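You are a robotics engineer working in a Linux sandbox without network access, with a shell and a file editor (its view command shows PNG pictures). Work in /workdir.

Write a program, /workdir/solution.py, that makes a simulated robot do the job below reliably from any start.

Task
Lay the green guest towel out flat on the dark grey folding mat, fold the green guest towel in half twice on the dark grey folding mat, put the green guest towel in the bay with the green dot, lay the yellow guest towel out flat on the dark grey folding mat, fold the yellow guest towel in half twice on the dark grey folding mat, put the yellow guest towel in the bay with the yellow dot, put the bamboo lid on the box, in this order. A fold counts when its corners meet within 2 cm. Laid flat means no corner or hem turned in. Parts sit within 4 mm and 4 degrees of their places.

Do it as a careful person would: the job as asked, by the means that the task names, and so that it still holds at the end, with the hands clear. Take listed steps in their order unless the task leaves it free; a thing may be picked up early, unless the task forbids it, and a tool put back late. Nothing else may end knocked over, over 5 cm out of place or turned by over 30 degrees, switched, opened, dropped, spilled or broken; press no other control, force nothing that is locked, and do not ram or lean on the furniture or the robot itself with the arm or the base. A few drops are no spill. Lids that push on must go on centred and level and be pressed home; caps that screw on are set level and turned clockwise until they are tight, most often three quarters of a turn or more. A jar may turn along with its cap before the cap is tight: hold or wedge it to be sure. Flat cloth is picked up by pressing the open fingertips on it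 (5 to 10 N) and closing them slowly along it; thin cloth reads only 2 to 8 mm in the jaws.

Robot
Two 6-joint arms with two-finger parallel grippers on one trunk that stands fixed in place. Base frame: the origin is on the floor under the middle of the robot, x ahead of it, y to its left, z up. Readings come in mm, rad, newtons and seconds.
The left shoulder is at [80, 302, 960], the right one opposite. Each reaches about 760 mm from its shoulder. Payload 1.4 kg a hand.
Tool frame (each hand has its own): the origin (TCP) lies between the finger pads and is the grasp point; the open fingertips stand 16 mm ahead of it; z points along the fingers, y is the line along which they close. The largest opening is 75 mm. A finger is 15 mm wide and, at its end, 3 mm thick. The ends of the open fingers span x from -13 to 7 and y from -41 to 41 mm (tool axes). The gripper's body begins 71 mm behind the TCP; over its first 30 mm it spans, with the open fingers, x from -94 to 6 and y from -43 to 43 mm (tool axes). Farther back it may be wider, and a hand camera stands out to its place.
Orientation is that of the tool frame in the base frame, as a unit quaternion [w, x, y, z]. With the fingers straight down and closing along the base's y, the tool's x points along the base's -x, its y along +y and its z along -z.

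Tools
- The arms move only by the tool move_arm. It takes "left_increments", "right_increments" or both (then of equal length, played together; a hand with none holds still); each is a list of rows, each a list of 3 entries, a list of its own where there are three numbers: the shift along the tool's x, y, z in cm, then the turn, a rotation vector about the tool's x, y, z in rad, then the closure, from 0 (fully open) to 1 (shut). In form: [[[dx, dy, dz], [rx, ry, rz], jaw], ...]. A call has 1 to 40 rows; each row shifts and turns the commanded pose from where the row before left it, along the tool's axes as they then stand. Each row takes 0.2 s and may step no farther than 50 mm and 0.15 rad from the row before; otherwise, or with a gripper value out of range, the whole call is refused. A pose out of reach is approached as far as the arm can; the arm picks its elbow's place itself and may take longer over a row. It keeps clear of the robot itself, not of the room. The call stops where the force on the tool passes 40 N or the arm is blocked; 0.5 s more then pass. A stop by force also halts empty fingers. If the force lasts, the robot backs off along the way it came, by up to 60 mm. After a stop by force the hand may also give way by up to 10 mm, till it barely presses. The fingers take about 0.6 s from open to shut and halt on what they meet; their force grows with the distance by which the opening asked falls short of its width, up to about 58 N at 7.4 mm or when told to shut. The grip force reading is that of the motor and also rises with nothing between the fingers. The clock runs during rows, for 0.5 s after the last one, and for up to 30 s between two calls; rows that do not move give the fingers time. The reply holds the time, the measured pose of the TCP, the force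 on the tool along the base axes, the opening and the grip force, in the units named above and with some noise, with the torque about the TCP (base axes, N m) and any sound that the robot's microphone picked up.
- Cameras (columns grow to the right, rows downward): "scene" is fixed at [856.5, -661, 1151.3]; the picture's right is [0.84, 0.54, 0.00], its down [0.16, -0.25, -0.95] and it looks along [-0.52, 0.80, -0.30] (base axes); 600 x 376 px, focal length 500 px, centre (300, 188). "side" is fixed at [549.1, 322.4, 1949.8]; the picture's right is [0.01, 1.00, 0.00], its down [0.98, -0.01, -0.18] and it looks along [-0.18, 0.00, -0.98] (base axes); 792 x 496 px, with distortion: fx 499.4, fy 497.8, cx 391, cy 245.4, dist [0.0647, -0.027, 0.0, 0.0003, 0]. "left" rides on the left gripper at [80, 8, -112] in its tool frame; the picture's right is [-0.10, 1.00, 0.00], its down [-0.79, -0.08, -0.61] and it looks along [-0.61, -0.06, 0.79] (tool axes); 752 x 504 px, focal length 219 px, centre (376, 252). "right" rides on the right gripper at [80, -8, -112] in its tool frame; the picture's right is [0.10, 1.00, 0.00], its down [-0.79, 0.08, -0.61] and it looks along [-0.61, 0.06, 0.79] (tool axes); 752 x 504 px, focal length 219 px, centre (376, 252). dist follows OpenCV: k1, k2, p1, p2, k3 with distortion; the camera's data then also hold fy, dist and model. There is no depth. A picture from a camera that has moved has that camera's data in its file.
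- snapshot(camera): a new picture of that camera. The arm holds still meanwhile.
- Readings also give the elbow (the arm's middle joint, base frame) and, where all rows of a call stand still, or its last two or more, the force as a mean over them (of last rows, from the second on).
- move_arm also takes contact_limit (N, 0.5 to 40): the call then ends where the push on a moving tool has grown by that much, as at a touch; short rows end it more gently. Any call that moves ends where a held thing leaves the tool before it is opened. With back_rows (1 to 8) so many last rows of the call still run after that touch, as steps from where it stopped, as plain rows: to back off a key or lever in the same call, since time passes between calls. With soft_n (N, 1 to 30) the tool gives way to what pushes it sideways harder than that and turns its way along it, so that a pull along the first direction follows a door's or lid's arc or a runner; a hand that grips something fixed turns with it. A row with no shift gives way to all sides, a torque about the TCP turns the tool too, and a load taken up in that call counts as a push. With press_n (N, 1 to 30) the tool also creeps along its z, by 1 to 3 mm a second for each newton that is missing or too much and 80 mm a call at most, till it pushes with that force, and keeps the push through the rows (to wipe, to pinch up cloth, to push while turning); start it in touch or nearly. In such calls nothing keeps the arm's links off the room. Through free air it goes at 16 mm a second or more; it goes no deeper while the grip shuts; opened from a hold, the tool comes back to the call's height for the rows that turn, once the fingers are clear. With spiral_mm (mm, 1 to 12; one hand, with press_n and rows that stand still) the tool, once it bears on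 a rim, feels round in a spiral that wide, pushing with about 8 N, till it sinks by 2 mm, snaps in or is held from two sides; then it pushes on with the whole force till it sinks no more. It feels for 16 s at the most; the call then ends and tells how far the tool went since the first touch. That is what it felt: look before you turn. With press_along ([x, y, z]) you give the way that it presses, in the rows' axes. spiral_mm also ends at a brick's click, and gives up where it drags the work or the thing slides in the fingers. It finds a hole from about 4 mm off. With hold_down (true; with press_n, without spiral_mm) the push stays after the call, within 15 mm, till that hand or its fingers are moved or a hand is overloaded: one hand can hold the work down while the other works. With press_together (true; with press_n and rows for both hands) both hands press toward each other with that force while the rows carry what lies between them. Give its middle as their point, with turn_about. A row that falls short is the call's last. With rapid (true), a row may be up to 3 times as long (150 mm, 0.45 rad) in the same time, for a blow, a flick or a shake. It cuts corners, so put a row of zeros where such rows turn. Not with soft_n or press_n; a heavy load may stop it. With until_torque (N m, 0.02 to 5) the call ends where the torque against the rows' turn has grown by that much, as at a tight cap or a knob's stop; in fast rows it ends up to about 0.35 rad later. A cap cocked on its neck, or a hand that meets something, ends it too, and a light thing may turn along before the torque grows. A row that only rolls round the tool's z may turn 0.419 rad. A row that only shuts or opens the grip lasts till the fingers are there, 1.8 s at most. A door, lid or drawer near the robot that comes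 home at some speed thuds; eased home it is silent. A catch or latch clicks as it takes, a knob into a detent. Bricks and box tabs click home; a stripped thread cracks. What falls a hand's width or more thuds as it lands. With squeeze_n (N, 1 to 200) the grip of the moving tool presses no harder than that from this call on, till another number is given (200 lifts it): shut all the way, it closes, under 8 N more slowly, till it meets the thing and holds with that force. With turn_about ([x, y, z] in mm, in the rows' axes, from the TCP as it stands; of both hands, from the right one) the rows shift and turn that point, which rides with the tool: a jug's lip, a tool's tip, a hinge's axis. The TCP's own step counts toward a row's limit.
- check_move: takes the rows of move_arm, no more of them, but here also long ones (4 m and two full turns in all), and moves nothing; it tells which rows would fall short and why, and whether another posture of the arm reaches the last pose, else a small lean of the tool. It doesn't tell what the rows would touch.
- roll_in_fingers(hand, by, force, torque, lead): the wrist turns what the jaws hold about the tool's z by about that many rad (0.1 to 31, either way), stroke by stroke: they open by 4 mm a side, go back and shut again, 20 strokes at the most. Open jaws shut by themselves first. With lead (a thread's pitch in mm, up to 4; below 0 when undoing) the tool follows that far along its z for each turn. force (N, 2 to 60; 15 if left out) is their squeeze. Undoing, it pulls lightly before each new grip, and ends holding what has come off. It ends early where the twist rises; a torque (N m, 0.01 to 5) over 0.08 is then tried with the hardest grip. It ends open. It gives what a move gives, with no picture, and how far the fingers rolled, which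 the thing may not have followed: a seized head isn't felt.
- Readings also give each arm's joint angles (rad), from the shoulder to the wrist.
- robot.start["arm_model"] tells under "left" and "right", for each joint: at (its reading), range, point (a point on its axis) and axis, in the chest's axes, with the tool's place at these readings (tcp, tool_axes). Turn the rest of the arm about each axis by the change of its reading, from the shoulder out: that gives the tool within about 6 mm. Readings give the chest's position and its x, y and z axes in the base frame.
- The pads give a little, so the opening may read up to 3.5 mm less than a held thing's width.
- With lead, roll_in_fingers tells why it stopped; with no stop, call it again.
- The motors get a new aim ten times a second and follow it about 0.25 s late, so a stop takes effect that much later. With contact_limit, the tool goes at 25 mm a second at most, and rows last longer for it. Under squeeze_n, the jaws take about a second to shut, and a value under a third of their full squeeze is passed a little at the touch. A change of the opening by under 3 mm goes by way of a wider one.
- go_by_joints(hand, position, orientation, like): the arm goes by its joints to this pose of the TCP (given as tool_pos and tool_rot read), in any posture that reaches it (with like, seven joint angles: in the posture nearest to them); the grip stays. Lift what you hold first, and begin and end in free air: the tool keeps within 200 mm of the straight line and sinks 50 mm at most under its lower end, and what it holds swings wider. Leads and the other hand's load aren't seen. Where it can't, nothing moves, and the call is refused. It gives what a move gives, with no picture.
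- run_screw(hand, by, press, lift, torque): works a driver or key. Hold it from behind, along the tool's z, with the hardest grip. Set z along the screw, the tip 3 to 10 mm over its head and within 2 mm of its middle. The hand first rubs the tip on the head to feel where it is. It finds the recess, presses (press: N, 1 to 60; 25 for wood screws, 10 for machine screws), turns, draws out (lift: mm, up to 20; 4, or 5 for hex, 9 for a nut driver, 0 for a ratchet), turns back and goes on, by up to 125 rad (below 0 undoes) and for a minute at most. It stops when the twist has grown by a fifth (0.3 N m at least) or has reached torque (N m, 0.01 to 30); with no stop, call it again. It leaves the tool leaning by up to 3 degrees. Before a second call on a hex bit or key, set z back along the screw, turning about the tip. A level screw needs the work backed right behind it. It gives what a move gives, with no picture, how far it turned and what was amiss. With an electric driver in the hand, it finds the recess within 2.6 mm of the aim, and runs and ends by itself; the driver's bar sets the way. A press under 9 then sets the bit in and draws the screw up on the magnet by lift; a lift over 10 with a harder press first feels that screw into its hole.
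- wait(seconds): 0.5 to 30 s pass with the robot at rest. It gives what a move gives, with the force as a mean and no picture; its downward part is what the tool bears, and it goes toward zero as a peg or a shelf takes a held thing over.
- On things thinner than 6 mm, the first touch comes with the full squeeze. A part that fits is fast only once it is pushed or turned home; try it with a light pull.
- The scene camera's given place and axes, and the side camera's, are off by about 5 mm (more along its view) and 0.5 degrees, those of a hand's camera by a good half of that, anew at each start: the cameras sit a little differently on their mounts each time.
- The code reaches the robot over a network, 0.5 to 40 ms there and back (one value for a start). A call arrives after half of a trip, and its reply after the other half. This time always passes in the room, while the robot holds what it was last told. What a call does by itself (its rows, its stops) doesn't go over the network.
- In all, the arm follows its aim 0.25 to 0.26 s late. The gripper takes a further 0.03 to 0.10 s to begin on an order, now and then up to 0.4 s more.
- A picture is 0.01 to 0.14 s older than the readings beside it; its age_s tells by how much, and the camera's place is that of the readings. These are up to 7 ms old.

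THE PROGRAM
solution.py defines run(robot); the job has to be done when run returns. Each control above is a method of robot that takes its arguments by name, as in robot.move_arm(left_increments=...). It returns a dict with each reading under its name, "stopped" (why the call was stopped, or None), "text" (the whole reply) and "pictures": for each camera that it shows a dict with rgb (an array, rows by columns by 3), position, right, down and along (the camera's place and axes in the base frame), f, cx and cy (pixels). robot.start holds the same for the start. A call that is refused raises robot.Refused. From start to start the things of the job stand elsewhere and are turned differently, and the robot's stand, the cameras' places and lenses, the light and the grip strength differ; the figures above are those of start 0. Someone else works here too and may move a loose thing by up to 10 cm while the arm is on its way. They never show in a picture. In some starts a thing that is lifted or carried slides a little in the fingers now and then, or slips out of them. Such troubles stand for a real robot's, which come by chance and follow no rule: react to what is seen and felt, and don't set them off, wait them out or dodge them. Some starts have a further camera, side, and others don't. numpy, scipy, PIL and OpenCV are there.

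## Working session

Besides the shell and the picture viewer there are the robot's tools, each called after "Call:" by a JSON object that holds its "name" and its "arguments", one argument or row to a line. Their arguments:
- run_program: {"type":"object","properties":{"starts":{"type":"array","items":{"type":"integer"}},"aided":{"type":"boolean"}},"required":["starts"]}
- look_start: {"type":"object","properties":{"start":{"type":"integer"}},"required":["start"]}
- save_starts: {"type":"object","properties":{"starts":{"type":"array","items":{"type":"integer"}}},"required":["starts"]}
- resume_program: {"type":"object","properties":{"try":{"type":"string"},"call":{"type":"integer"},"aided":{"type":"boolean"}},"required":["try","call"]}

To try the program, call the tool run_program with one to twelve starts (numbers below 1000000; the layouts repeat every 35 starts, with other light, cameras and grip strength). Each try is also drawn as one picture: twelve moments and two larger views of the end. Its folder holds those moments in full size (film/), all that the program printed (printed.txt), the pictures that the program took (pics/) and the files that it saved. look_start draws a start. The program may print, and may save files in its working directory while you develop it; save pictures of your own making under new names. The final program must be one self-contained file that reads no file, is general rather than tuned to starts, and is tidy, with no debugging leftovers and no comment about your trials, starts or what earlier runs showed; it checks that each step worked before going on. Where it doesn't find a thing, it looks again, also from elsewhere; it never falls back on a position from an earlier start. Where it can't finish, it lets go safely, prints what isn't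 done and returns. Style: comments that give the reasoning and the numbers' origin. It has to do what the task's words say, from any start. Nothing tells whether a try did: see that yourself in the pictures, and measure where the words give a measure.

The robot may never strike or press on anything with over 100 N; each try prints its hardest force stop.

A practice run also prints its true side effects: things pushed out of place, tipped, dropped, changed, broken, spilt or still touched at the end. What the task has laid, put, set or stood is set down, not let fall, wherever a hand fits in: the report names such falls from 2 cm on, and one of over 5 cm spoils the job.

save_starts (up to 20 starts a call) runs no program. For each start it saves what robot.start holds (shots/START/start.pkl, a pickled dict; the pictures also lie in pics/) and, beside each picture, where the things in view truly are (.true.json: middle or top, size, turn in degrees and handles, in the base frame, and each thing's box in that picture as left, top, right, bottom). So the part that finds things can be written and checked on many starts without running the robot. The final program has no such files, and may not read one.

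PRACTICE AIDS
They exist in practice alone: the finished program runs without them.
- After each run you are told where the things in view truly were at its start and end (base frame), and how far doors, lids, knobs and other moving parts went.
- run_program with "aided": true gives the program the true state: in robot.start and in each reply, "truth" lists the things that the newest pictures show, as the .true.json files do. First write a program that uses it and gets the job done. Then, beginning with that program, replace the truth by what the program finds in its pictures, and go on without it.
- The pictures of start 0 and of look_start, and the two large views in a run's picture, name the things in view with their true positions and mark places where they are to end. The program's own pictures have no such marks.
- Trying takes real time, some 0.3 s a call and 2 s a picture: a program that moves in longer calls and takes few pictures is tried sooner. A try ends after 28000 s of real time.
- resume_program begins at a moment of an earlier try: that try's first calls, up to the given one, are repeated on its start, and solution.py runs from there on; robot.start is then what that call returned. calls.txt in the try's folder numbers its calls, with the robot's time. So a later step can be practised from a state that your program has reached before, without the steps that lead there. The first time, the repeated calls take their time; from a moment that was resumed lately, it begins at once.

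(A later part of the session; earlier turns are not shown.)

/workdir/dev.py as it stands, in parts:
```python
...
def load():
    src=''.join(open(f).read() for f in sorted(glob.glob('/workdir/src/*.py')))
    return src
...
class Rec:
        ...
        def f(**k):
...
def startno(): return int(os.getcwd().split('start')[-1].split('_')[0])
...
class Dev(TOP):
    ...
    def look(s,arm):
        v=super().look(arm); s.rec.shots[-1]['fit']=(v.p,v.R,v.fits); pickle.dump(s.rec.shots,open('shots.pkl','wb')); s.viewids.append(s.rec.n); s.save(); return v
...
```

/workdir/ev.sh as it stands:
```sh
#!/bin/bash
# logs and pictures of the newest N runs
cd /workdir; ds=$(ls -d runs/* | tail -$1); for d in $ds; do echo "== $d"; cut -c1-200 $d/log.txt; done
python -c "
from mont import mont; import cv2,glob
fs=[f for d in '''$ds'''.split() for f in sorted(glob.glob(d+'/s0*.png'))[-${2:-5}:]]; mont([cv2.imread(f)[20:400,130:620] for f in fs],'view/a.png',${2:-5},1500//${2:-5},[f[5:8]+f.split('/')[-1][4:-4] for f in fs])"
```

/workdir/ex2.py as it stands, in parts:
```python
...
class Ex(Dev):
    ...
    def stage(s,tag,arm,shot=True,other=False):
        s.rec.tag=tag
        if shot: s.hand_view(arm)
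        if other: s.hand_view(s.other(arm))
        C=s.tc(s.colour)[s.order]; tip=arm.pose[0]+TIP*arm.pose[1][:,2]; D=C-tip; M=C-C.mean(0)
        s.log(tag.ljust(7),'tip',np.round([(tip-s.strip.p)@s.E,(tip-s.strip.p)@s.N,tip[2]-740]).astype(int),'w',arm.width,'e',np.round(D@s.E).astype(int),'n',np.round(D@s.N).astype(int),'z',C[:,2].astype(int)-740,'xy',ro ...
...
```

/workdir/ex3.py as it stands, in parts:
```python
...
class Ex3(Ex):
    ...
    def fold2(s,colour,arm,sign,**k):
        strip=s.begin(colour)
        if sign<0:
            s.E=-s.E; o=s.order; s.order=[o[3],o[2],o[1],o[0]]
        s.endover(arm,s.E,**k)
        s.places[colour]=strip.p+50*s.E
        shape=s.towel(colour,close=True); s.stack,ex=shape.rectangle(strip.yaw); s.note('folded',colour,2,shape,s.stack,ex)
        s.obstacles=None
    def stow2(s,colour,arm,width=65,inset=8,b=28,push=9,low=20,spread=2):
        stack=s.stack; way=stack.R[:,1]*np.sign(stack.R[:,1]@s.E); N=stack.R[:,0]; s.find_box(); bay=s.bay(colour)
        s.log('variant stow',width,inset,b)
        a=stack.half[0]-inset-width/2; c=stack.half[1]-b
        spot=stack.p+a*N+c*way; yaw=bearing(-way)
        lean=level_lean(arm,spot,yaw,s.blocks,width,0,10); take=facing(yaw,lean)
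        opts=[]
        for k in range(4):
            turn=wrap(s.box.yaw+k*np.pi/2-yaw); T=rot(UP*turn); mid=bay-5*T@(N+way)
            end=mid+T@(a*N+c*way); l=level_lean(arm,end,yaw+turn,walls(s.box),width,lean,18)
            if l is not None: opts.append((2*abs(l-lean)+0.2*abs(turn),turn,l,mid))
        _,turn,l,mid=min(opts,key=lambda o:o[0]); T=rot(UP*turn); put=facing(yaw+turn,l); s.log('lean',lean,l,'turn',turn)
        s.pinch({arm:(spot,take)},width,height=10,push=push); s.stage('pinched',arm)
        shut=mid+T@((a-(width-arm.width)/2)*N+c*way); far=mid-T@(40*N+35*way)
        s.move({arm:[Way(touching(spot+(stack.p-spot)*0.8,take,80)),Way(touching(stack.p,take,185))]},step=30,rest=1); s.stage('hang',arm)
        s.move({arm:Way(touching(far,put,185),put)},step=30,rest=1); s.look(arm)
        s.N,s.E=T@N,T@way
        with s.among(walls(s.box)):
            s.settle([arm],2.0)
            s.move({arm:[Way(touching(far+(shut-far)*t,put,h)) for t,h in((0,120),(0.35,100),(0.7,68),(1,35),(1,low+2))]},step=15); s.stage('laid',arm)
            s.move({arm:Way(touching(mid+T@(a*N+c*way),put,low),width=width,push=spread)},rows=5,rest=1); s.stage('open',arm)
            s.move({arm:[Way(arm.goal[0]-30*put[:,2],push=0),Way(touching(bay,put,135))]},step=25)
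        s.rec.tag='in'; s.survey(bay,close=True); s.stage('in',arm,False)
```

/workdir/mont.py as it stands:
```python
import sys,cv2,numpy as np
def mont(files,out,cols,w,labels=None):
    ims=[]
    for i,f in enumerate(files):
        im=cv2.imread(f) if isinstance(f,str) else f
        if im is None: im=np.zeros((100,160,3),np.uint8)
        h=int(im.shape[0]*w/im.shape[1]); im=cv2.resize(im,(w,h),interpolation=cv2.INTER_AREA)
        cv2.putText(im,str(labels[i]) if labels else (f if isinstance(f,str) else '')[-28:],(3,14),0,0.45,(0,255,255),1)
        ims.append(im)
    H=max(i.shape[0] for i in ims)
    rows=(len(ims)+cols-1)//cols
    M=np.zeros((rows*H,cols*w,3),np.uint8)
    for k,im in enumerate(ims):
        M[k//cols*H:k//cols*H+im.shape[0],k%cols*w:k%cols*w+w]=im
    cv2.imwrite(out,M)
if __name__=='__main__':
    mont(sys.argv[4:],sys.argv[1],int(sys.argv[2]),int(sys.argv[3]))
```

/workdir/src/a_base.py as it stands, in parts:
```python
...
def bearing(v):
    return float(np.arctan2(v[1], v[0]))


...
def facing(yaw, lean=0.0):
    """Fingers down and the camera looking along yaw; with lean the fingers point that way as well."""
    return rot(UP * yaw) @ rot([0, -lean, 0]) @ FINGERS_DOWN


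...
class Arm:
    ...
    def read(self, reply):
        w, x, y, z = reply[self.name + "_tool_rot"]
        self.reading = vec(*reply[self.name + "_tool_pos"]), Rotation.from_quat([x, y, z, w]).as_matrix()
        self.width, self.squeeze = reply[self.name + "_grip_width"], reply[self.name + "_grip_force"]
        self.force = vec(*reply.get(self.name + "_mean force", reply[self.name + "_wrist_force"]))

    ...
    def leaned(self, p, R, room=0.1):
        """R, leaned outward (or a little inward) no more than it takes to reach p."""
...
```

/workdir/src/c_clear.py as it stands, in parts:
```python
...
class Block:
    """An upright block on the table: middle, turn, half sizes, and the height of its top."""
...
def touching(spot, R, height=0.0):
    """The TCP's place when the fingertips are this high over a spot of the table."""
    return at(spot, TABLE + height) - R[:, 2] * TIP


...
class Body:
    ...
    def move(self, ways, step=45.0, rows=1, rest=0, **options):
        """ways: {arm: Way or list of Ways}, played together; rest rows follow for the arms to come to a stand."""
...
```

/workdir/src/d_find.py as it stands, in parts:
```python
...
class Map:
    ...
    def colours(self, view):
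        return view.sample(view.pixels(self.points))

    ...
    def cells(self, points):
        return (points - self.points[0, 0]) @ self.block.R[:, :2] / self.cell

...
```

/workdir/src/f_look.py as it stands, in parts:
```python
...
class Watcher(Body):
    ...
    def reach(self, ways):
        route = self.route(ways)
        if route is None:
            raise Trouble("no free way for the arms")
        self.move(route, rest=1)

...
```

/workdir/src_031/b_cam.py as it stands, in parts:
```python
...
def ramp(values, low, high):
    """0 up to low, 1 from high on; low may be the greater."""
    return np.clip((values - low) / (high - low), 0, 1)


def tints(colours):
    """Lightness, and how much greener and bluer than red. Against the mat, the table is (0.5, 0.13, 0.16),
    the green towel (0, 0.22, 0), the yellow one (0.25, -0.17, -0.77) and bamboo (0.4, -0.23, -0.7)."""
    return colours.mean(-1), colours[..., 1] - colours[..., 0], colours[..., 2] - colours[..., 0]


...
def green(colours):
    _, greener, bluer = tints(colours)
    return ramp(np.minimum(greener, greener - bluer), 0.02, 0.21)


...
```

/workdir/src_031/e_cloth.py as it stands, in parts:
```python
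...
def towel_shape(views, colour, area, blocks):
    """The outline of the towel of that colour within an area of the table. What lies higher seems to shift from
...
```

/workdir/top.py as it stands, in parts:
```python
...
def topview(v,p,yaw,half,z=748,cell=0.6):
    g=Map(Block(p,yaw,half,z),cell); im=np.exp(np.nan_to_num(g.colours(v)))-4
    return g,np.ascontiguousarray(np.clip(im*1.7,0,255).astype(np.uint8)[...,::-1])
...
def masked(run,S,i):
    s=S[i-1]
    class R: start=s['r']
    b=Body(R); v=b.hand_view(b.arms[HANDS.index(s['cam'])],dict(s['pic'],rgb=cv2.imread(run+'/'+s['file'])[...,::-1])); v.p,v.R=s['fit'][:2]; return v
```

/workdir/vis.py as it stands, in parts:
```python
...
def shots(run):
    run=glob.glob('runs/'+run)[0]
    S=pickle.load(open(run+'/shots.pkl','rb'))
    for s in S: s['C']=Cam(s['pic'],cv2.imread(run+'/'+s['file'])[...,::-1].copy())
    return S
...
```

```bash
cd /workdir; ./ev.sh 2 12 | cut -c1-170; python -c "
from mont import mont; import cv2,glob
fs=[f for d in sorted(glob.glob('runs/*'))[-2:] for f in sorted(glob.glob(d+'/s0*.png')) if any(k in f for k in('laid','open','_in_','pinched','hang'))]; print(len(fs)); mont([cv2.imread(f)[20:400,130:620] for f in fs],'view/a.png',6,250,[f[5:8]+f.split('/')[-1][4:-4] for f in fs])"
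```

```text
== runs/047_start15
[4/102.0] strip   tip [116, 8, 143] w 74.8 e [11, 11, -246, -246] n [48, 46, 41, 46] z [13, 7, 5, 11] xy 257
[4/102.0] variant depth 36 flap 34 width 56 tilt 0.2 roll 0.55
[32/115.0]    pinch ('l', 7.5, 32.7)
[33/115.0] pinched tip [-119, 30, 12] w 7.5 e [222, 222, -9, -7] n [34, 32, 20, 25] z [13, 7, 15, 27] xy 231
[50/118.4] laid    tip [69, 32, 30] w 7.1 e [34, 35, -10, 5] n [31, 29, 21, 28] z [13, 7, 38, 46] xy 46
[55/119.6] open    tip [69, 32, 29] w 40.5 e [34, 34, 20, 30] n [32, 30, 26, 27] z [13, 7, 37, 40] xy 15
[68/125.1] end     tip [167, -4, 140] w 74.8 e [-63, -63, -74, -60] n [68, 66, 63, 64] z [11, 5, 27, 21] xy 14
[71/126.4] FOLD2 #96 green size [87.1, 122.9] excess 55.21 area 0.274 yaw -5
[71/126.4]    F2 n [1, -1, -2, 3] e [2, -9, 5, 2] z [5, 27, 21, 11] xy 14 3d 25 0.25 785
[78/129.2] BOX #100 score 1.01 doubt 0.92 moved [-2.0, 0.0] est-true [-3.0, 1.5]
[78/129.2] variant stow 65 8 28
[78/129.2] lean 0.0 0.0 turn 0.1
[114/140.1]    pinch ('l', 15.0, 57.3)
[116/140.1] pinched tip [82, -8, 19] w 15.0 e [27, 27, 16, 30] n [50, 48, 38, 48] z [11, 5, 28, 20] xy 17
[131/142.2] hang    tip [50, -13, 182] w 15.0 e [30, 29, 18, 38] n [21, 15, 33, 30] z [132, 126, 154, 145] xy 21
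[175/149.6] laid    tip [313, -178, 23] w 14.6 e [28, 23, 18, 35] n [48, 27, 41, 47] z [13, 9, 29, 24] xy 23
[186/151.4] open    tip [315, -165, 19] w 64.3 e [31, 26, 19, 35] n [71, 45, 65, 71] z [14, 8, 29, 27] xy 28
[198/156.7] in      tip [402, -150, 140] w 72.8 e [-58, -62, -71, -54] n [56, 31, 56, 59] z [10, 12, 28, 18] xy 28
== runs/048_start2
[4/119.4] strip   tip [113, 11, 143] w 74.7 e [13, 16, -241, -245] n [47, 37, 37, 43] z [11, 7, 6, 13] xy 261
[4/119.4] variant depth 36 flap 34 width 56 tilt 0.2 roll 0.55
[26/132.7]    pinch ('l', 5.3, 54.4)
[27/132.7] pinched tip [-121, 28, 18] w 5.3 e [218, 222, -11, -11] n [42, 32, 15, 23] z [11, 7, 12, 26] xy 233
[44/137.6] laid    tip [66, 27, 28] w 5.0 e [32, 36, -9, 2] n [42, 32, 15, 27] z [11, 7, 30, 40] xy 49
[47/138.8] open    tip [65, 27, 29] w 40.0 e [34, 38, 20, 34] n [42, 33, 27, 31] z [11, 7, 38, 43] xy 21
[57/144.6] end     tip [166, -2, 141] w 75.0 e [-68, -63, -77, -56] n [71, 62, 57, 61] z [11, 6, 30, 20] xy 21
[60/145.9] FOLD2 #110 green size [134.7, 126.2] excess 4.83 area 0.276 yaw 0
[60/145.9]    F2 n [-1, -6, -2, 8] e [3, -11, 10, -2] z [6, 30, 20, 11] xy 21 3d 28 0.27 780
[65/148.8] BOX #114 score 1.01 doubt 0.75 moved [0.9, 0.7] est-true [0.8, 2.2]
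[65/148.8] variant stow 65 8 28
[65/148.8] lean 0.0 0.0 turn -0.0
[93/159.8]    pinch ('l', 14.6, 54.7)
[95/159.8] pinched tip [81, 23, 18] w 14.6 e [22, 23, 12, 26] n [8, 3, 7, 15] z [9, 10, 33, 21] xy 16
[111/162.0] hang    tip [46, 6, 186] w 14.6 e [24, 24, 14, 27] n [8, 3, 7, 15] z [177, 177, 201, 189] xy 16
[160/169.4] laid    tip [325, -130, 22] w 14.6 e [21, 22, 12, 26] n [8, 3, 6, 14] z [13, 14, 38, 26] xy 16
[168/171.2] open    tip [324, -111, 20] w 65.4 e [23, 25, 16, 33] n [-2, -10, 11, 15] z [9, 9, 40, 32] xy 26
[177/176.4] in      tip [410, -128, 142] w 74.4 e [-63, -61, -73, -54] n [15, 7, 35, 38] z [9, 9, 37, 31] xy 32
20
```

View /workdir/view/a.png

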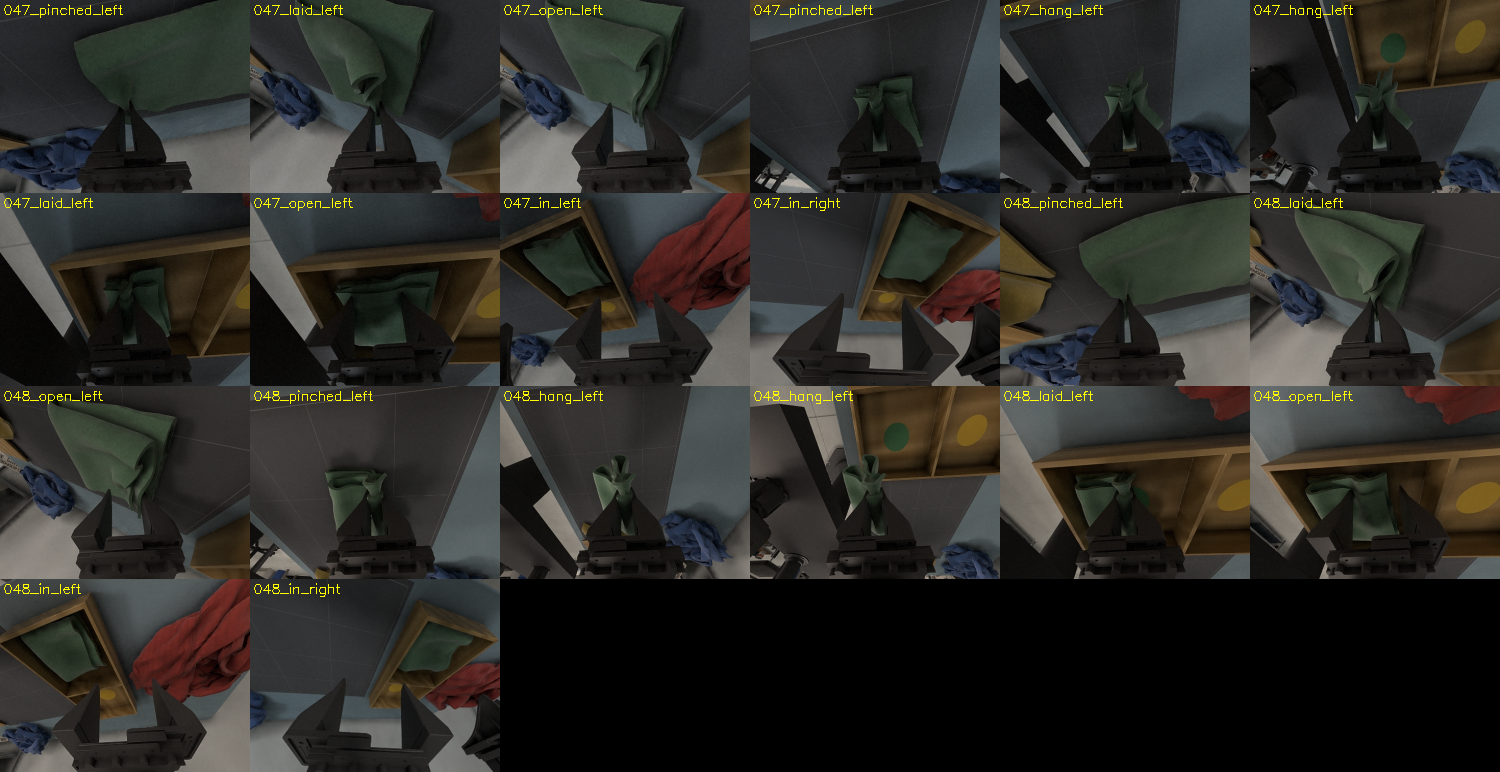

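```bash
cd /workdir; cat > t6.py <<'EOF'
from top import *
run='runs/047_start15'; S=pickle.load(open(run+'/shots.pkl','rb')); f=pickle.load(open(run+'/folds.pkl','rb'))[0]
p,yaw,half=f['block']; vs=[masked(run,S,i) for i in f['views']]
sh=towel_shape(vs,'green',Block(p,yaw,(200,200),TABLE),[]); ims=[]
for v in vs:
    g,im=topview(v,p,yaw,(110,110),745,0.5)
    for c in g.cells(sh.outline): cv2.circle(im,(int(c[1]),int(c[0])),1,(0,0,255),-1)
    ims.append(im)
mont(ims,'view/a.png',2,440,['l','r'])
EOF
python t6.py
```

```text
(no output)
```

View /workdir/view/a.png

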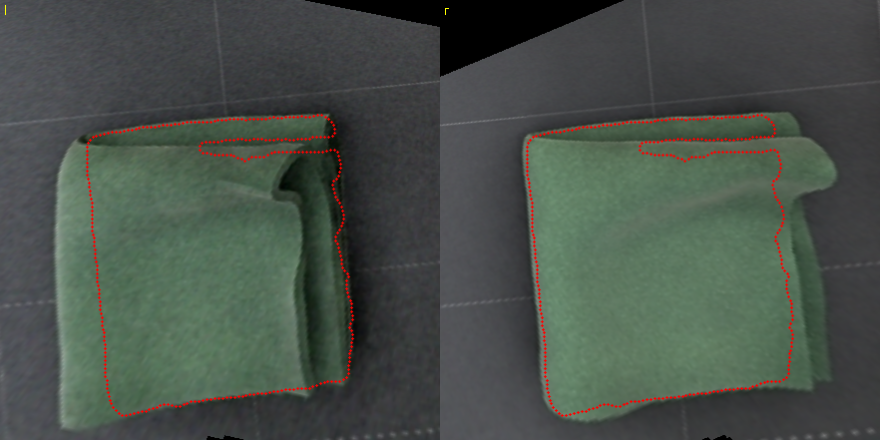

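```bash
cd /workdir; cat >> t6.py <<'EOF'
for v in vs:
    g=Map(Block(p,yaw,(110,110),745),0.5); c=g.colours(v); ref=np.nanmedian(c[20:60,100:300].reshape(-1,3),0)
    c=cv2.GaussianBlur(c-ref,(0,0),2)
    for r in range(130,175,4): print(r,np.round([t[r,260] for t in tints(c)],2),np.round([t[r,300] for t in tints(c)],2))
    print(np.round([t[280,200] for t in tints(c)],2))
EOF
python t6.py
```

```text
130 [ 0.09  0.21 -0.04] [ 0.05  0.24 -0.06]
134 [ 0.05  0.23 -0.04] [-0.06  0.25 -0.04]
138 [-0.    0.21 -0.05] [-0.14  0.26 -0.03]
142 [-0.14  0.21 -0.05] [-0.11  0.2  -0.04]
146 [ 0.01  0.14 -0.08] [-0.02  0.12 -0.08]
150 [ 0.16  0.09 -0.11] [-0.29  0.18 -0.06]
154 [ 0.15  0.12 -0.1 ] [-0.44  0.25  0.01]
158 [ 0.19  0.15 -0.06] [-0.76  0.37  0.03]
162 [ 0.16  0.19 -0.04] [-0.89  0.34 -0.  ]
166 [ 0.13  0.2  -0.04] [-0.82  0.29 -0.02]
170 [ 0.15  0.18 -0.1 ] [-0.77  0.27 -0.02]
174 [ 0.2   0.19 -0.07] [-0.83  0.33 -0.  ]
[ 0.34  0.23 -0.01]
130 [ 0.13  0.22 -0.04] [ 0.06  0.24 -0.03]
134 [ 0.04  0.24 -0.03] [ 0.01  0.24 -0.02]
138 [-0.07  0.23 -0.03] [-0.07  0.22 -0.04]
142 [ 0.18  0.13 -0.08] [ 0.18  0.11 -0.09]
146 [ 0.29  0.13 -0.08] [ 0.29  0.09 -0.1 ]
150 [ 0.26  0.17 -0.07] [ 0.27  0.12 -0.08]
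154 [ 0.25  0.19 -0.05] [ 0.25  0.16 -0.07]
158 [ 0.26  0.22 -0.03] [ 0.25  0.19 -0.06]
162 [ 0.28  0.23 -0.03] [ 0.25  0.21 -0.04]
166 [ 0.31  0.24 -0.01] [ 0.29  0.23 -0.03]
170 [ 0.31  0.25 -0.  ] [ 0.28  0.24 -0.02]
174 [ 0.32  0.24 -0.  ] [ 0.26  0.23 -0.01]
[ 0.37  0.23 -0.01]
```

```bash
cd /workdir; python - <<'EOF'
import re
p='src/b_cam.py'; s=open(p).read()
s=s.replace("""    _, greener, bluer = tints(colours)
    return ramp(np.minimum(greener, greener - bluer), 0.02, 0.21)""","""    _, greener, bluer = tints(colours)
    return ramp(np.minimum(greener + 0.09, greener - bluer), 0.02, 0.21)       # sheen takes 0.1 off the green""")
open(p,'w').write(s)
p='ex3.py'; s=open(p).read()
s=s.replace("""        shut=mid+T@((a-(width-arm.width)/2)*N+c*way); far=mid-T@(40*N+35*way)""","""        shut=mid+T@((a+(width-arm.width)/2+ahead)*N+c*way); far=mid-T@(10*N+25*way)""")
s=s.replace("low=20,spread=2):","low=20,spread=6,ahead=6,pull=0):")
s=s.replace("""            s.move({arm:Way(touching(mid+T@(a*N+c*way),put,low),width=width,push=spread)},rows=5,rest=1); s.stage('open',arm)""",
"""            s.move({arm:Way(touching(shut,put,low-4),push=spread)},rows=2,rest=1); s.stage('pressed',arm); s.log('F',arm.force)
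            s.move({arm:Way(touching(mid+T@((a-pull)*N+c*way),put,low-4),width=width)},rows=6,rest=1); s.stage('open',arm); s.log('F',arm.force)""")
s=s.replace("mid=bay-5*T@(N+way)","mid=bay-T@(8*N+5*way)")
s=s.replace("""        s.obstacles=None
""","""        s.obstacles=None
        s.inspect(arm,s.stack.p+s.stack.half[0]*s.N+s.stack.half[1]*s.E,s.N,s.E,80,0)
    def inspect(s,arm,corner,N,way,out,rise):
        for tag,off,face in (('iE',out*way-30*N,N),('iN',out*N,-way)):
            s.rec.tag=tag
            try:
                c=at(corner+off,TABLE+195+rise); R=facing(bearing(face),0); p=c-R@Arm.CAMERA; R=arm.leaned(p,R); p=c-R@Arm.CAMERA
                s.reach({arm:Way(p,arm.leaned(p,R),OPEN,0)}); s.look(arm)
            except Trouble as t: s.log(tag,t)
""")
s=s.replace("""s.stage('in',arm,False)
""","""s.stage('in',arm,False)
        s.inspect(arm,mid+T@(62*N+62*way),T@N,T@way,50,20)
""")
open(p,'w').write(s)
EOF
cat > solution.py <<'EOF'
import sys; sys.path.insert(0,'/workdir')
from ex3 import *
def run(robot):
    st=startno()
    s=Ex3(robot,{1:('031_start1',68),2:('031_start2',78),3:('031_start3',80),15:('031_start15',66),12:('040_start12',139)}[st])
    s.fold2('green',s.left,1,depth=34,flap=40,tilt=0.2)
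    s.stow2('green',s.left,width=62,inset=10)
EOF
cat > ev.sh <<'EOF'
#!/bin/bash
# logs and pictures of the newest N runs
cd /workdir; ds=$(ls -d runs/* | tail -$1); for d in $ds; do echo "== $d"; cut -c1-200 $d/log.txt | grep -v -E "BOX|lean|F2 n"; done
python -c "
from mont import mont; import cv2,glob
fs=[f for d in '''$ds'''.split() for f in sorted(glob.glob(d+'/s0*.png')) if any('_'+k+'_' in f for k in '$2'.split(','))]; mont([cv2.imread(f)[:330,150:600] for f in fs],'view/a.png',${3:-5},1500//${3:-5},[f[5:8]+f.split('/')[-1][4:-4] for f in fs])"; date
EOF
```

```text
(no output)
```

Call:
{"name": "resume_program", "arguments": {
  "try": "031_start2",
  "call": 78,
  "aided": true
}}

```text
start 2: the program ran to its end; ended at 194 s after 67 calls; force stops 0; side effects: none; picture: runs/049_start2/film.png
truly, at the start (base frame, mm): green guest towel middle [463.0, 152.0, 756.0], its own corners [[463.0, 207.0, 743.0], [392.0, 158.0, 743.0], [470.0, 22.0, 747.0], [580.0, 229.0, 777.0]], 44% lying open; dark grey folding mat top [415.0, 5.0, 740.0], turned -90.0 degrees; bay with the green dot top [335.0, 365.0, 746.0], turned -90.0 degrees; yellow guest towel middle [385.0, -138.0, 754.0], its own corners [[426.0, -129.0, 743.0], [338.0, -201.0, 743.0], [366.0, -108.0, 772.0], [508.0, -44.0, 743.0]], 49% lying open; bay with the yellow dot top [505.0, 365.0, 746.0], turned -90.0 degrees; bamboo lid middle [404.0, -323.0, 758.0], turned -85.0 degrees; bamboo towel box middle [420.0, 365.0, 767.0], turned -90.0 degrees
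truly, at the end (base frame, mm): green guest towel middle [332.0, 356.0, 759.0], its own corners [[380.0, 431.0, 752.0], [377.0, 411.0, 768.0], [374.0, 430.0, 765.0], [384.0, 429.0, 758.0]], 27% lying open; dark grey folding mat top [415.0, 5.0, 740.0], turned -90.0 degrees; bay with the green dot top [335.0, 365.0, 746.0], turned -90.0 degrees; yellow guest towel middle [377.0, -187.0, 760.0], its own corners [[442.0, -122.0, 752.0], [434.0, -220.0, 742.0], [426.0, -108.0, 756.0], [267.0, -135.0, 743.0]], 33% lying open; bay with the yellow dot top [505.0, 365.0, 746.0], turned -90.0 degrees; bamboo lid middle [404.0, -323.0, 758.0], turned -85.0 degrees; bamboo towel box middle [420.0, 365.0, 767.0], turned -90.0 degrees; red t-shirt middle [430.0, 628.0, 770.0], its own corners (two of the hem, then the upper outer ends) [[383.0, 793.0, 750.0], [447.0, 708.0, 810.0], [558.0, 671.0, 751.0], [331.0, 721.0, 782.0]], the middle of its top edge [493.0, 478.0, 752.0], 19% lying open
```

Call:
{"name": "resume_program", "arguments": {
  "try": "031_start3",
  "call": 80,
  "aided": true
}}

```text
start 3: the program ran to its end; ended at 203 s after 68 calls; force stops 0; side effects: none; picture: runs/050_start3/film.png
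truly, at the start (base frame, mm): green guest towel middle [510.0, 51.0, 758.0], its own corners [[507.0, 103.0, 743.0], [435.0, 56.0, 743.0], [516.0, -71.0, 748.0], [623.0, 131.0, 774.0]], 42% lying open; dark grey folding mat top [465.0, -95.0, 740.0], turned -90.0 degrees; bay with the green dot top [385.0, 265.0, 746.0], turned -90.0 degrees; yellow guest towel middle [393.0, -231.0, 753.0], its own corners [[449.0, -231.0, 743.0], [353.0, -294.0, 743.0], [272.0, -146.0, 743.0], [517.0, -138.0, 743.0]], 56% lying open; bay with the yellow dot top [555.0, 265.0, 746.0], turned -90.0 degrees; bamboo lid middle [474.0, -419.0, 758.0], turned -95.0 degrees; bamboo towel box middle [470.0, 265.0, 767.0], turned -90.0 degrees
truly, at the end (base frame, mm): green guest towel middle [376.0, 260.0, 762.0], its own corners [[405.0, 329.0, 749.0], [421.0, 319.0, 767.0], [417.0, 336.0, 758.0], [416.0, 335.0, 751.0]], 25% lying open; dark grey folding mat top [465.0, -95.0, 740.0], turned -90.0 degrees; bay with the green dot top [385.0, 265.0, 746.0], turned -90.0 degrees; yellow guest towel middle [491.0, -268.0, 757.0], its own corners [[576.0, -334.0, 748.0], [470.0, -257.0, 742.0], [322.0, -285.0, 751.0], [457.0, -237.0, 743.0]], 31% lying open; bay with the yellow dot top [555.0, 265.0, 746.0], turned -90.0 degrees; bamboo lid middle [474.0, -419.0, 758.0], turned -95.0 degrees; bamboo towel box middle [470.0, 265.0, 767.0], turned -90.0 degrees; red t-shirt middle [480.0, 528.0, 770.0], its own corners (two of the hem, then the upper outer ends) [[432.0, 693.0, 750.0], [497.0, 608.0, 810.0], [608.0, 571.0, 751.0], [381.0, 621.0, 782.0]], the middle of its top edge [543.0, 378.0, 752.0], 19% lying open
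```

```bash
cd /workdir; ./ev.sh 2 iE,iN 4
```

```text
== runs/049_start2
[4/119.4] strip   tip [113, 11, 143] w 74.7 e [13, 16, -241, -245] n [47, 37, 37, 43] z [11, 7, 6, 13] xy 261
[4/119.4] variant depth 34 flap 40 width 56 tilt 0.2 roll 0.55
[28/129.2]    pinch ('l', 6.5, 43.9)
[30/129.2] pinched tip [-116, 28, 15] w 6.5 e [220, 224, -7, -7] n [39, 29, 17, 24] z [11, 7, 14, 24] xy 231
[51/133.3] laid    tip [59, 28, 30] w 6.2 e [45, 49, -10, 1] n [38, 28, 16, 25] z [11, 7, 30, 42] xy 60
[57/134.5] open    tip [58, 28, 29] w 40.0 e [46, 50, 22, 35] n [38, 28, 18, 23] z [11, 7, 41, 47] xy 31
[71/140.3] end     tip [166, -2, 140] w 75.0 e [-63, -59, -78, -57] n [68, 58, 50, 54] z [11, 7, 27, 19] xy 24
[75/141.6] FOLD2 #105 green size [132.4, 133.3] excess 5.96 area 0.286 yaw 2
[95/152.2] variant stow 62 10 28
[149/168.6]    pinch ('l', 12.4, 49.4)
[150/168.6] pinched tip [84, 21, 18] w 12.4 e [18, 22, 5, 20] n [13, 9, 4, 8] z [7, 4, 38, 22] xy 17
[165/170.8] hang    tip [44, 7, 186] w 12.4 e [20, 23, 7, 22] n [14, 10, 5, 9] z [175, 172, 207, 191] xy 17
[209/178.1] laid    tip [328, -77, 23] w 12.4 e [17, 20, 5, 19] n [15, 11, 4, 10] z [14, 11, 44, 28] xy 17
[216/179.3] pressed tip [326, -77, 19] w 12.1 e [18, 21, 6, 21] n [15, 12, 4, 9] z [13, 9, 41, 25] xy 17
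[216/179.3] F [0.2, -0.8, 9.7]
[227/181.4] open    tip [328, -90, 18] w 61.7 e [24, 26, 9, 27] n [25, 21, 15, 15] z [18, 13, 29, 27] xy 18
[227/181.4] F [2.2, 0.6, 6.1]
[238/186.9] in      tip [410, -129, 141] w 74.1 e [-53, -51, -71, -52] n [54, 50, 47, 44] z [18, 12, 28, 25] xy 20
== runs/050_start3
[4/128.8] strip   tip [114, 15, 144] w 74.9 e [13, 14, -241, -243] n [42, 39, 36, 35] z [13, 7, 6, 19] xy 257
[4/128.8] variant depth 34 flap 40 width 56 tilt 0.2 roll 0.55
[25/141.7]    pinch ('l', 6.8, 35.8)
[26/141.7] pinched tip [-112, 32, 11] w 6.8 e [214, 215, -18, -14] n [36, 33, 9, 20] z [13, 7, 7, 24] xy 234
[46/145.1] laid    tip [59, 31, 29] w 6.5 e [44, 45, -22, -2] n [36, 33, 2, 23] z [13, 7, 29, 45] xy 74
[51/146.3] open    tip [58, 30, 30] w 39.6 e [45, 46, -16, 33] n [37, 34, 10, 26] z [13, 7, 43, 50] xy 66
[62/151.8] end     tip [165, -3, 139] w 74.9 e [-62, -61, -73, -57] n [69, 66, 54, 59] z [12, 7, 28, 19] xy 19
[66/153.2] FOLD2 #110 green size [135.5, 129.4] excess 5.7 area 0.284 yaw 0
[80/162.8] variant stow 62 10 28
[120/179.0]    pinch ('l', 12.2, 51.3)
[121/179.0] pinched tip [82, 27, 19] w 12.2 e [21, 22, 11, 24] n [15, 12, 4, 11] z [9, 4, 43, 23] xy 14
[132/181.2] hang    tip [44, 5, 180] w 11.5 e [23, 24, 13, 26] n [15, 10, 4, 10] z [171, 163, 204, 184] xy 15
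[160/187.4] laid    tip [296, 14, 26] w 11.5 e [21, 23, 12, 25] n [16, 13, 4, 9] z [21, 15, 51, 31] xy 15
[169/188.6] pressed tip [296, 14, 18] w 11.5 e [21, 22, 12, 25] n [16, 14, 4, 9] z [16, 9, 44, 24] xy 15
[169/188.6] F [-0.1, 0.1, 6.6]
[177/190.6] open    tip [296, -1, 20] w 62.3 e [30, 22, 16, 33] n [9, -6, 10, 8] z [15, 15, 37, 24] xy 18
[177/190.6] F [1.8, -0.4, 6.1]
[187/195.6] in      tip [380, -40, 143] w 74.9 e [-47, -53, -63, -46] n [36, 25, 41, 37] z [11, 9, 27, 18] xy 19
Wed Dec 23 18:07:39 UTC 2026
```

View /workdir/view/a.png

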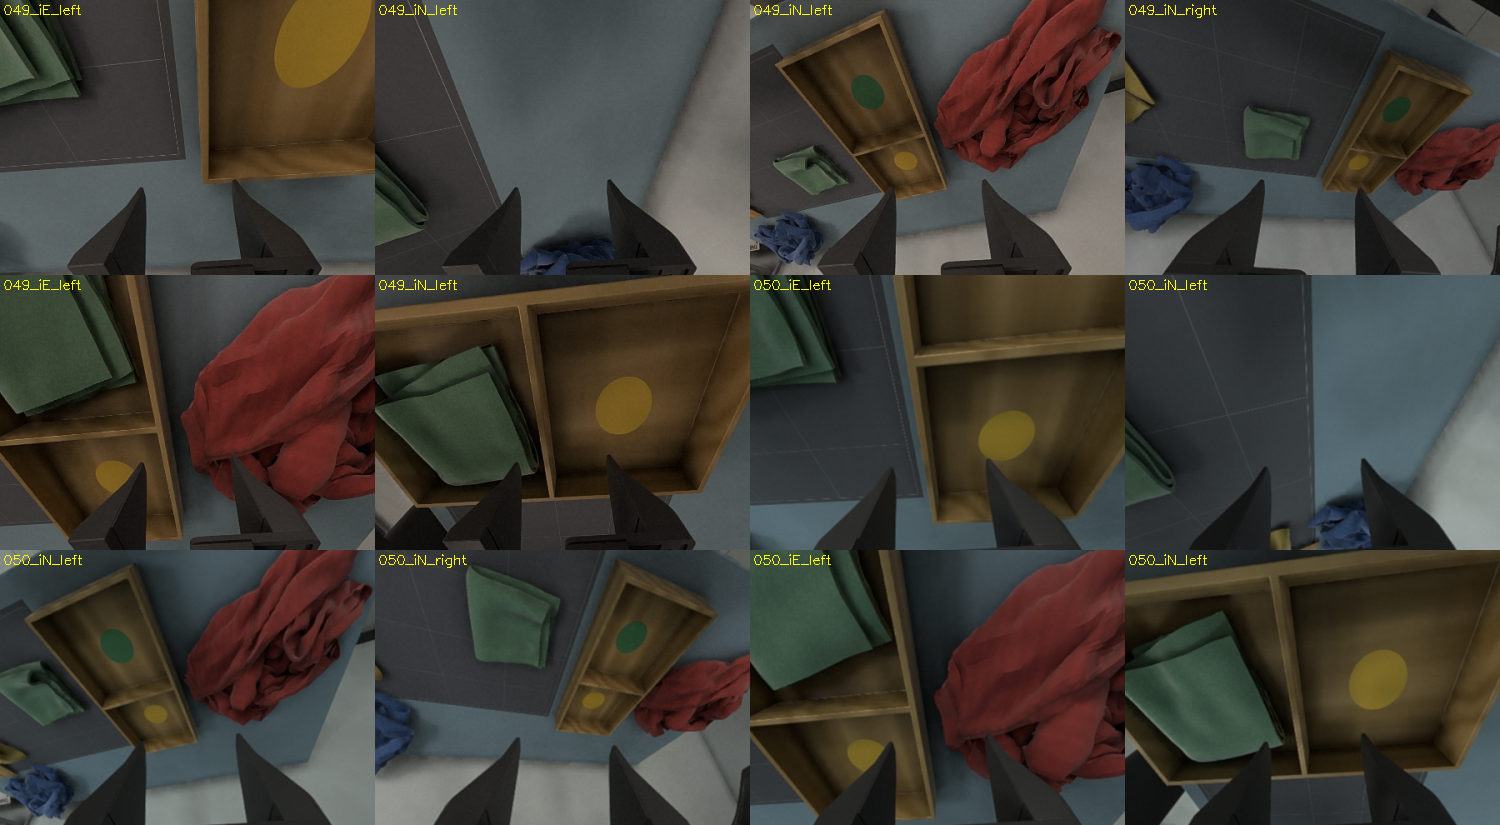

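```bash
cd /workdir; ls; wc -l src/*.py dev.py ex3.py; cat src/a_base.py
```

```text
__pycache__
dev.py
errfit.py
ev.sh
ex2.py
ex3.py
f2.py
first.py
kin.py
loc.py
mock.py
mont.py
pics
pv.sh
runs
seq.py
shots
show.py
solution.py
src
src_031
start0
summ.py
t1.py
t2.py
t3.py
t4.py
t5.py
t6.py
t_mat.py
top.py
view
vis.py
   239 src/a_base.py
   205 src/b_cam.py
   235 src/c_clear.py
   123 src/d_find.py
   151 src/e_cloth.py
   175 src/f_look.py
   377 src/g_flat.py
   131 src/h_fold.py
   189 src/i_pack.py
    41 src/j_job.py
   109 dev.py
    78 ex3.py
  2053 total
import contextlib
import copy
import itertools

import cv2
import numpy as np
from scipy import ndimage
from scipy.spatial.transform import Rotation

UP = np.array([0.0, 0.0, 1.0])
FINGERS_DOWN = np.diag([-1.0, 1.0, -1.0])
HANDS = ("left", "right")
COLOURS = ("green", "yellow")

TABLE = 740.0                   # height of the work top; the calibration absorbs what it is off by
MAT = (185.0, 255.0)            # half depth and half width of the folding mat
TOWEL = 250.0                   # side of a guest towel
TIP = 18.0                      # the TCP stands this far over a surface that the fingertips touch
OPEN = 75.0                     # largest opening of the jaws
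PINCH_PUSH = 7.5                # N, the middle of the 5 to 10 N that picks up cloth
CASE = (173.0, 88.0)            # half length and half width of the box and of its lid
BAY = 85.0                      # from the middle of the box to that of a bay
BOX_FLOOR, BOX_TOP = TABLE + 6, TABLE + 55
BOX_SEEN = TABLE + 35           # the height at which views of the box's walls agree best
WALL = 8.0                      # thickness of the box's walls
PLUG, PLATE, KNOB = 8.0, 5.0, 22.0      # heights of the lid's parts, from below
SEAT = BOX_TOP - TABLE - PLUG           # how far the lid is over the table when it sits on the box


class Trouble(Exception):
    """A step could not be done; the text says which."""


class Snag(Trouble):
    """A towel clings to a finger of this arm."""

    def __init__(self, arm):
        super().__init__(f"the towel clings to the {arm.name} hand")
        self.arm = arm


def vec(*values):
    return np.array(values, float)


def at(point, z):
    """The point over (or under) this one at height z."""
    return vec(point[0], point[1], z)


def unit(v):
    return v / max(np.linalg.norm(v), 1e-9)


def dist(a, b):
    """Distance in the plane of the table."""
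    return float(np.hypot(a[0] - b[0], a[1] - b[1]))


def bearing(v):
    return float(np.arctan2(v[1], v[0]))


def heading(angle):
    return vec(np.cos(angle), np.sin(angle), 0)


def wrap(angle, period=2 * np.pi):
    return (angle + period / 2) % period - period / 2


def rot(rotvec):
    return cv2.Rodrigues(np.asarray(rotvec, float))[0]


def rotvec(matrix):
    return Rotation.from_matrix(matrix).as_rotvec()


def facing(yaw, lean=0.0):
    """Fingers down and the camera looking along yaw; with lean the fingers point that way as well."""
    return rot(UP * yaw) @ rot([0, -lean, 0]) @ FINGERS_DOWN


def tipped(R, toward, angle):
    """R with the fingers swung from straight down toward a level direction."""
    return rot(np.cross(toward, UP) * angle) @ R


def nudged(p, R, change):
    """The pose after a small shift (change[:3]) and turn (change[3:]), both in base axes."""
    return p + change[:3], rot(change[3:]) @ R


# ---------------------------------------------------------------------------------------------
# Arms
# ---------------------------------------------------------------------------------------------

class Arm:
    """One arm: its reach, what it was last told, and how far its readings are from the truth.

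    Link lengths and joint ranges are those of robot.start["arm_model"].
    """

    UPPER, FORE, FORE_RISE, WRIST = 264.0, 252.2, 0.240, 74.0
    WRIST_TO_TCP = vec(44.0, 0, 166.3)
    CAMERA = vec(80.0, 0, -112.0)
    STIFFNESS = vec(80, 80, 80, 10, 10, 10) * 1000.0      # N mm per rad, from pressing on the table
    # Spread of the unknown errors: joint zeros, sag under the arm's weight, the arm's foot (which also
    # takes up the error of the first estimate of the mat), and the camera's mount.
    SPREAD = np.r_[[0.02, 0.03, 0.03, 0.04, 0.04, 0.04], [0.002, 0.002, 0.01, 0.01],
                   [12, 12, 4, 0.008, 0.008, 0.025], [2.5, 2.5, 2.5, 0.004, 0.004, 0.004]]

    def __init__(self, name, reply):
        self.name = name
        self.side = 1 if name == "left" else -1
        self.foot = vec(60, 300 * self.side, 919)
        self.information = np.diag(self.SPREAD ** -2)
        self.errors = np.zeros(len(self.SPREAD))
        self.read(reply)
        self.jaw = 1 - self.width / OPEN
        self.resync()

    def read(self, reply):
        w, x, y, z = reply[self.name + "_tool_rot"]
        self.reading = vec(*reply[self.name + "_tool_pos"]), Rotation.from_quat([x, y, z, w]).as_matrix()
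        self.width, self.squeeze = reply[self.name + "_grip_width"], reply[self.name + "_grip_force"]
        self.force = vec(*reply.get(self.name + "_mean force", reply[self.name + "_wrist_force"]))

    def resync(self):
        """Take the measured pose as the commanded one, as the robot does after a stop."""
        self.command = self.reading
        self.goal = self.pose
        self.push = 0.0
        self.trim = np.zeros(6)         # added to the commands to make up for the joints' friction

    def chain(self, p, R):
        """Joint points, joint axes, and the room (rad) left to the nearest joint limit; negative if out of reach."""
        wrist = p - R @ self.WRIST_TO_TCP
        out = unit(at(wrist - self.foot, 0))
        across = vec(-out[1], out[0], 0)
        z = R[:, 2]
        pitch = np.arctan2(-z[2], z @ out)
        ahead = out * np.cos(pitch) - UP * np.sin(pitch)
        over = out * np.sin(pitch) + UP * np.cos(pitch)
        shoulder = at(self.foot, 960) + 20 * out
        hinge = wrist - self.WRIST * ahead
        span = hinge - shoulder
        length = np.linalg.norm(span)
        cos_bend = (length ** 2 - self.UPPER ** 2 - self.FORE ** 2) / (2 * self.UPPER * self.FORE)
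        bend = np.arccos(np.clip(cos_bend, -1, 1))
        lean = np.arctan2(span @ out, span[2]) - np.arctan2(self.FORE * np.sin(bend),
                                                            self.UPPER + self.FORE * np.cos(bend))
        elbow = shoulder + self.UPPER * (out * np.sin(lean) + UP * np.cos(lean))
        flex = pitch - (lean + bend + self.FORE_RISE - np.pi / 2)
        roll = np.arctan2(R[:, 1] @ over, -R[:, 0] @ over)
        # The elbow is kept 0.3 rad short of straight, where the arm could no longer follow.
        room = min(bend - 0.3 - 4 * max(cos_bend - 1, 0), 2.8 - bend, 1.536 - abs(flex), 2.059 - abs(roll),
                   2.059 - lean, 1.536 - abs(np.arcsin(np.clip(z @ across, -1, 1))))
        points = np.array([self.foot, shoulder, elbow, hinge, wrist, wrist])
        return points, np.array([UP, across, across, across, over, z]), room

    def jacobian(self, p, R):
        points, axes, _ = self.chain(p, R)
        return np.vstack([np.cross(axes, p - points).T, axes.T]), points, axes

    def error_terms(self, p, R):
        """How each unknown error moves the tool (all but the last six) and its camera (all of them)."""
        J, points, axes = self.jacobian(p, R)
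        # Rough link masses (kg): they only give the sag its shape, its size is fitted.
        centres = np.array([points[1:3].mean(0), points[2:4].mean(0), points[3], (points[5] + p) / 2])
        weights = -9.81e-3 * np.outer([1.3, 1.0, 0.85, 0.7], UP)
        load = [np.cross(centres[j - 1:] - points[j], weights[j - 1:]).sum(0) @ axes[j] for j in range(1, 5)]
        foot = np.eye(6)
        foot[:3, 3:] = np.cross(np.eye(3), p - self.foot).T
        mount = np.kron(np.eye(2), R)
        mount[:3, 3:] = np.cross(R @ self.CAMERA, R.T).T
        return np.hstack([J, J[:, 1:5] * load, foot, mount])

    def tool_error(self, p, R):
        return self.error_terms(p, R)[:, :-6] @ self.errors[:-6]

    @property
    def pose(self):
        """Where the tool truly is."""
        return nudged(*self.reading, self.tool_error(*self.reading))

    @property
    def tip(self):
        """The point between the fingertips."""
        p, R = self.pose
        return p + TIP * R[:, 2]

    def give(self):
        """By how many mm the hand gives way for each newton that pushes it up."""
        return float((self.jacobian(*self.reading)[0][2] ** 2 / self.STIFFNESS).sum())

    def as_read(self, p, R):
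        """What the readings say when the tool truly is at this pose."""
        rough = nudged(p, R, -self.tool_error(p, R))
        return nudged(p, R, -self.tool_error(*rough))

    def learn(self, terms, change, information):
        """Kalman update with one measured error of the camera's pose."""
        weight = np.linalg.inv(np.linalg.inv(information) + np.diag(vec(0.6, 0.6, 0.6, 0.002, 0.002, 0.002) ** 2))
        self.information = self.information + terms.T @ weight @ terms
        self.errors = self.errors + np.linalg.solve(self.information,
                                                    terms.T @ weight @ (change - terms @ self.errors))

    def outward(self, p):
        return bearing(p[:2] - self.foot[:2])

    def leaned(self, p, R, room=0.1):
        """R, leaned outward (or a little inward) no more than it takes to reach p."""
        error = self.tool_error(p, R)
        for angle in sorted(np.arange(-16, 57) * 0.025, key=abs):
            leaning = tipped(R, heading(self.outward(p)), angle)
            if self.chain(*nudged(p, leaning, -error))[2] >= room:
                return leaning
        raise Trouble(f"the {self.name} hand cannot reach {np.round(p)}")

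    def nearer(self, p, lean):
        """p, drawn toward the shoulder until the hand reaches it with no more than this lean."""
        R = facing(self.outward(p), lean)
        while self.chain(p, R)[2] < 0.15 and dist(p, self.foot) > 300:
            p = p - 10 * heading(self.outward(p))
        return p

    def downward(self, p, yaw=None, lean=0.0):
        """facing(yaw, lean), by default away from the shoulder, and leaned further if p is out of reach."""
        return self.leaned(p, facing(self.outward(p) if yaw is None else yaw, lean))

    def command_for(self, p, R, push):
        """The command that brings the tool to this pose and has it bear down there with push (N)."""
        p, R = nudged(*self.as_read(p, R), self.trim)
        if push:
            J = self.jacobian(p, R)[0]
            p, R = nudged(p, R, J @ (-push * J[2] / self.STIFFNESS))
        return p, R
```

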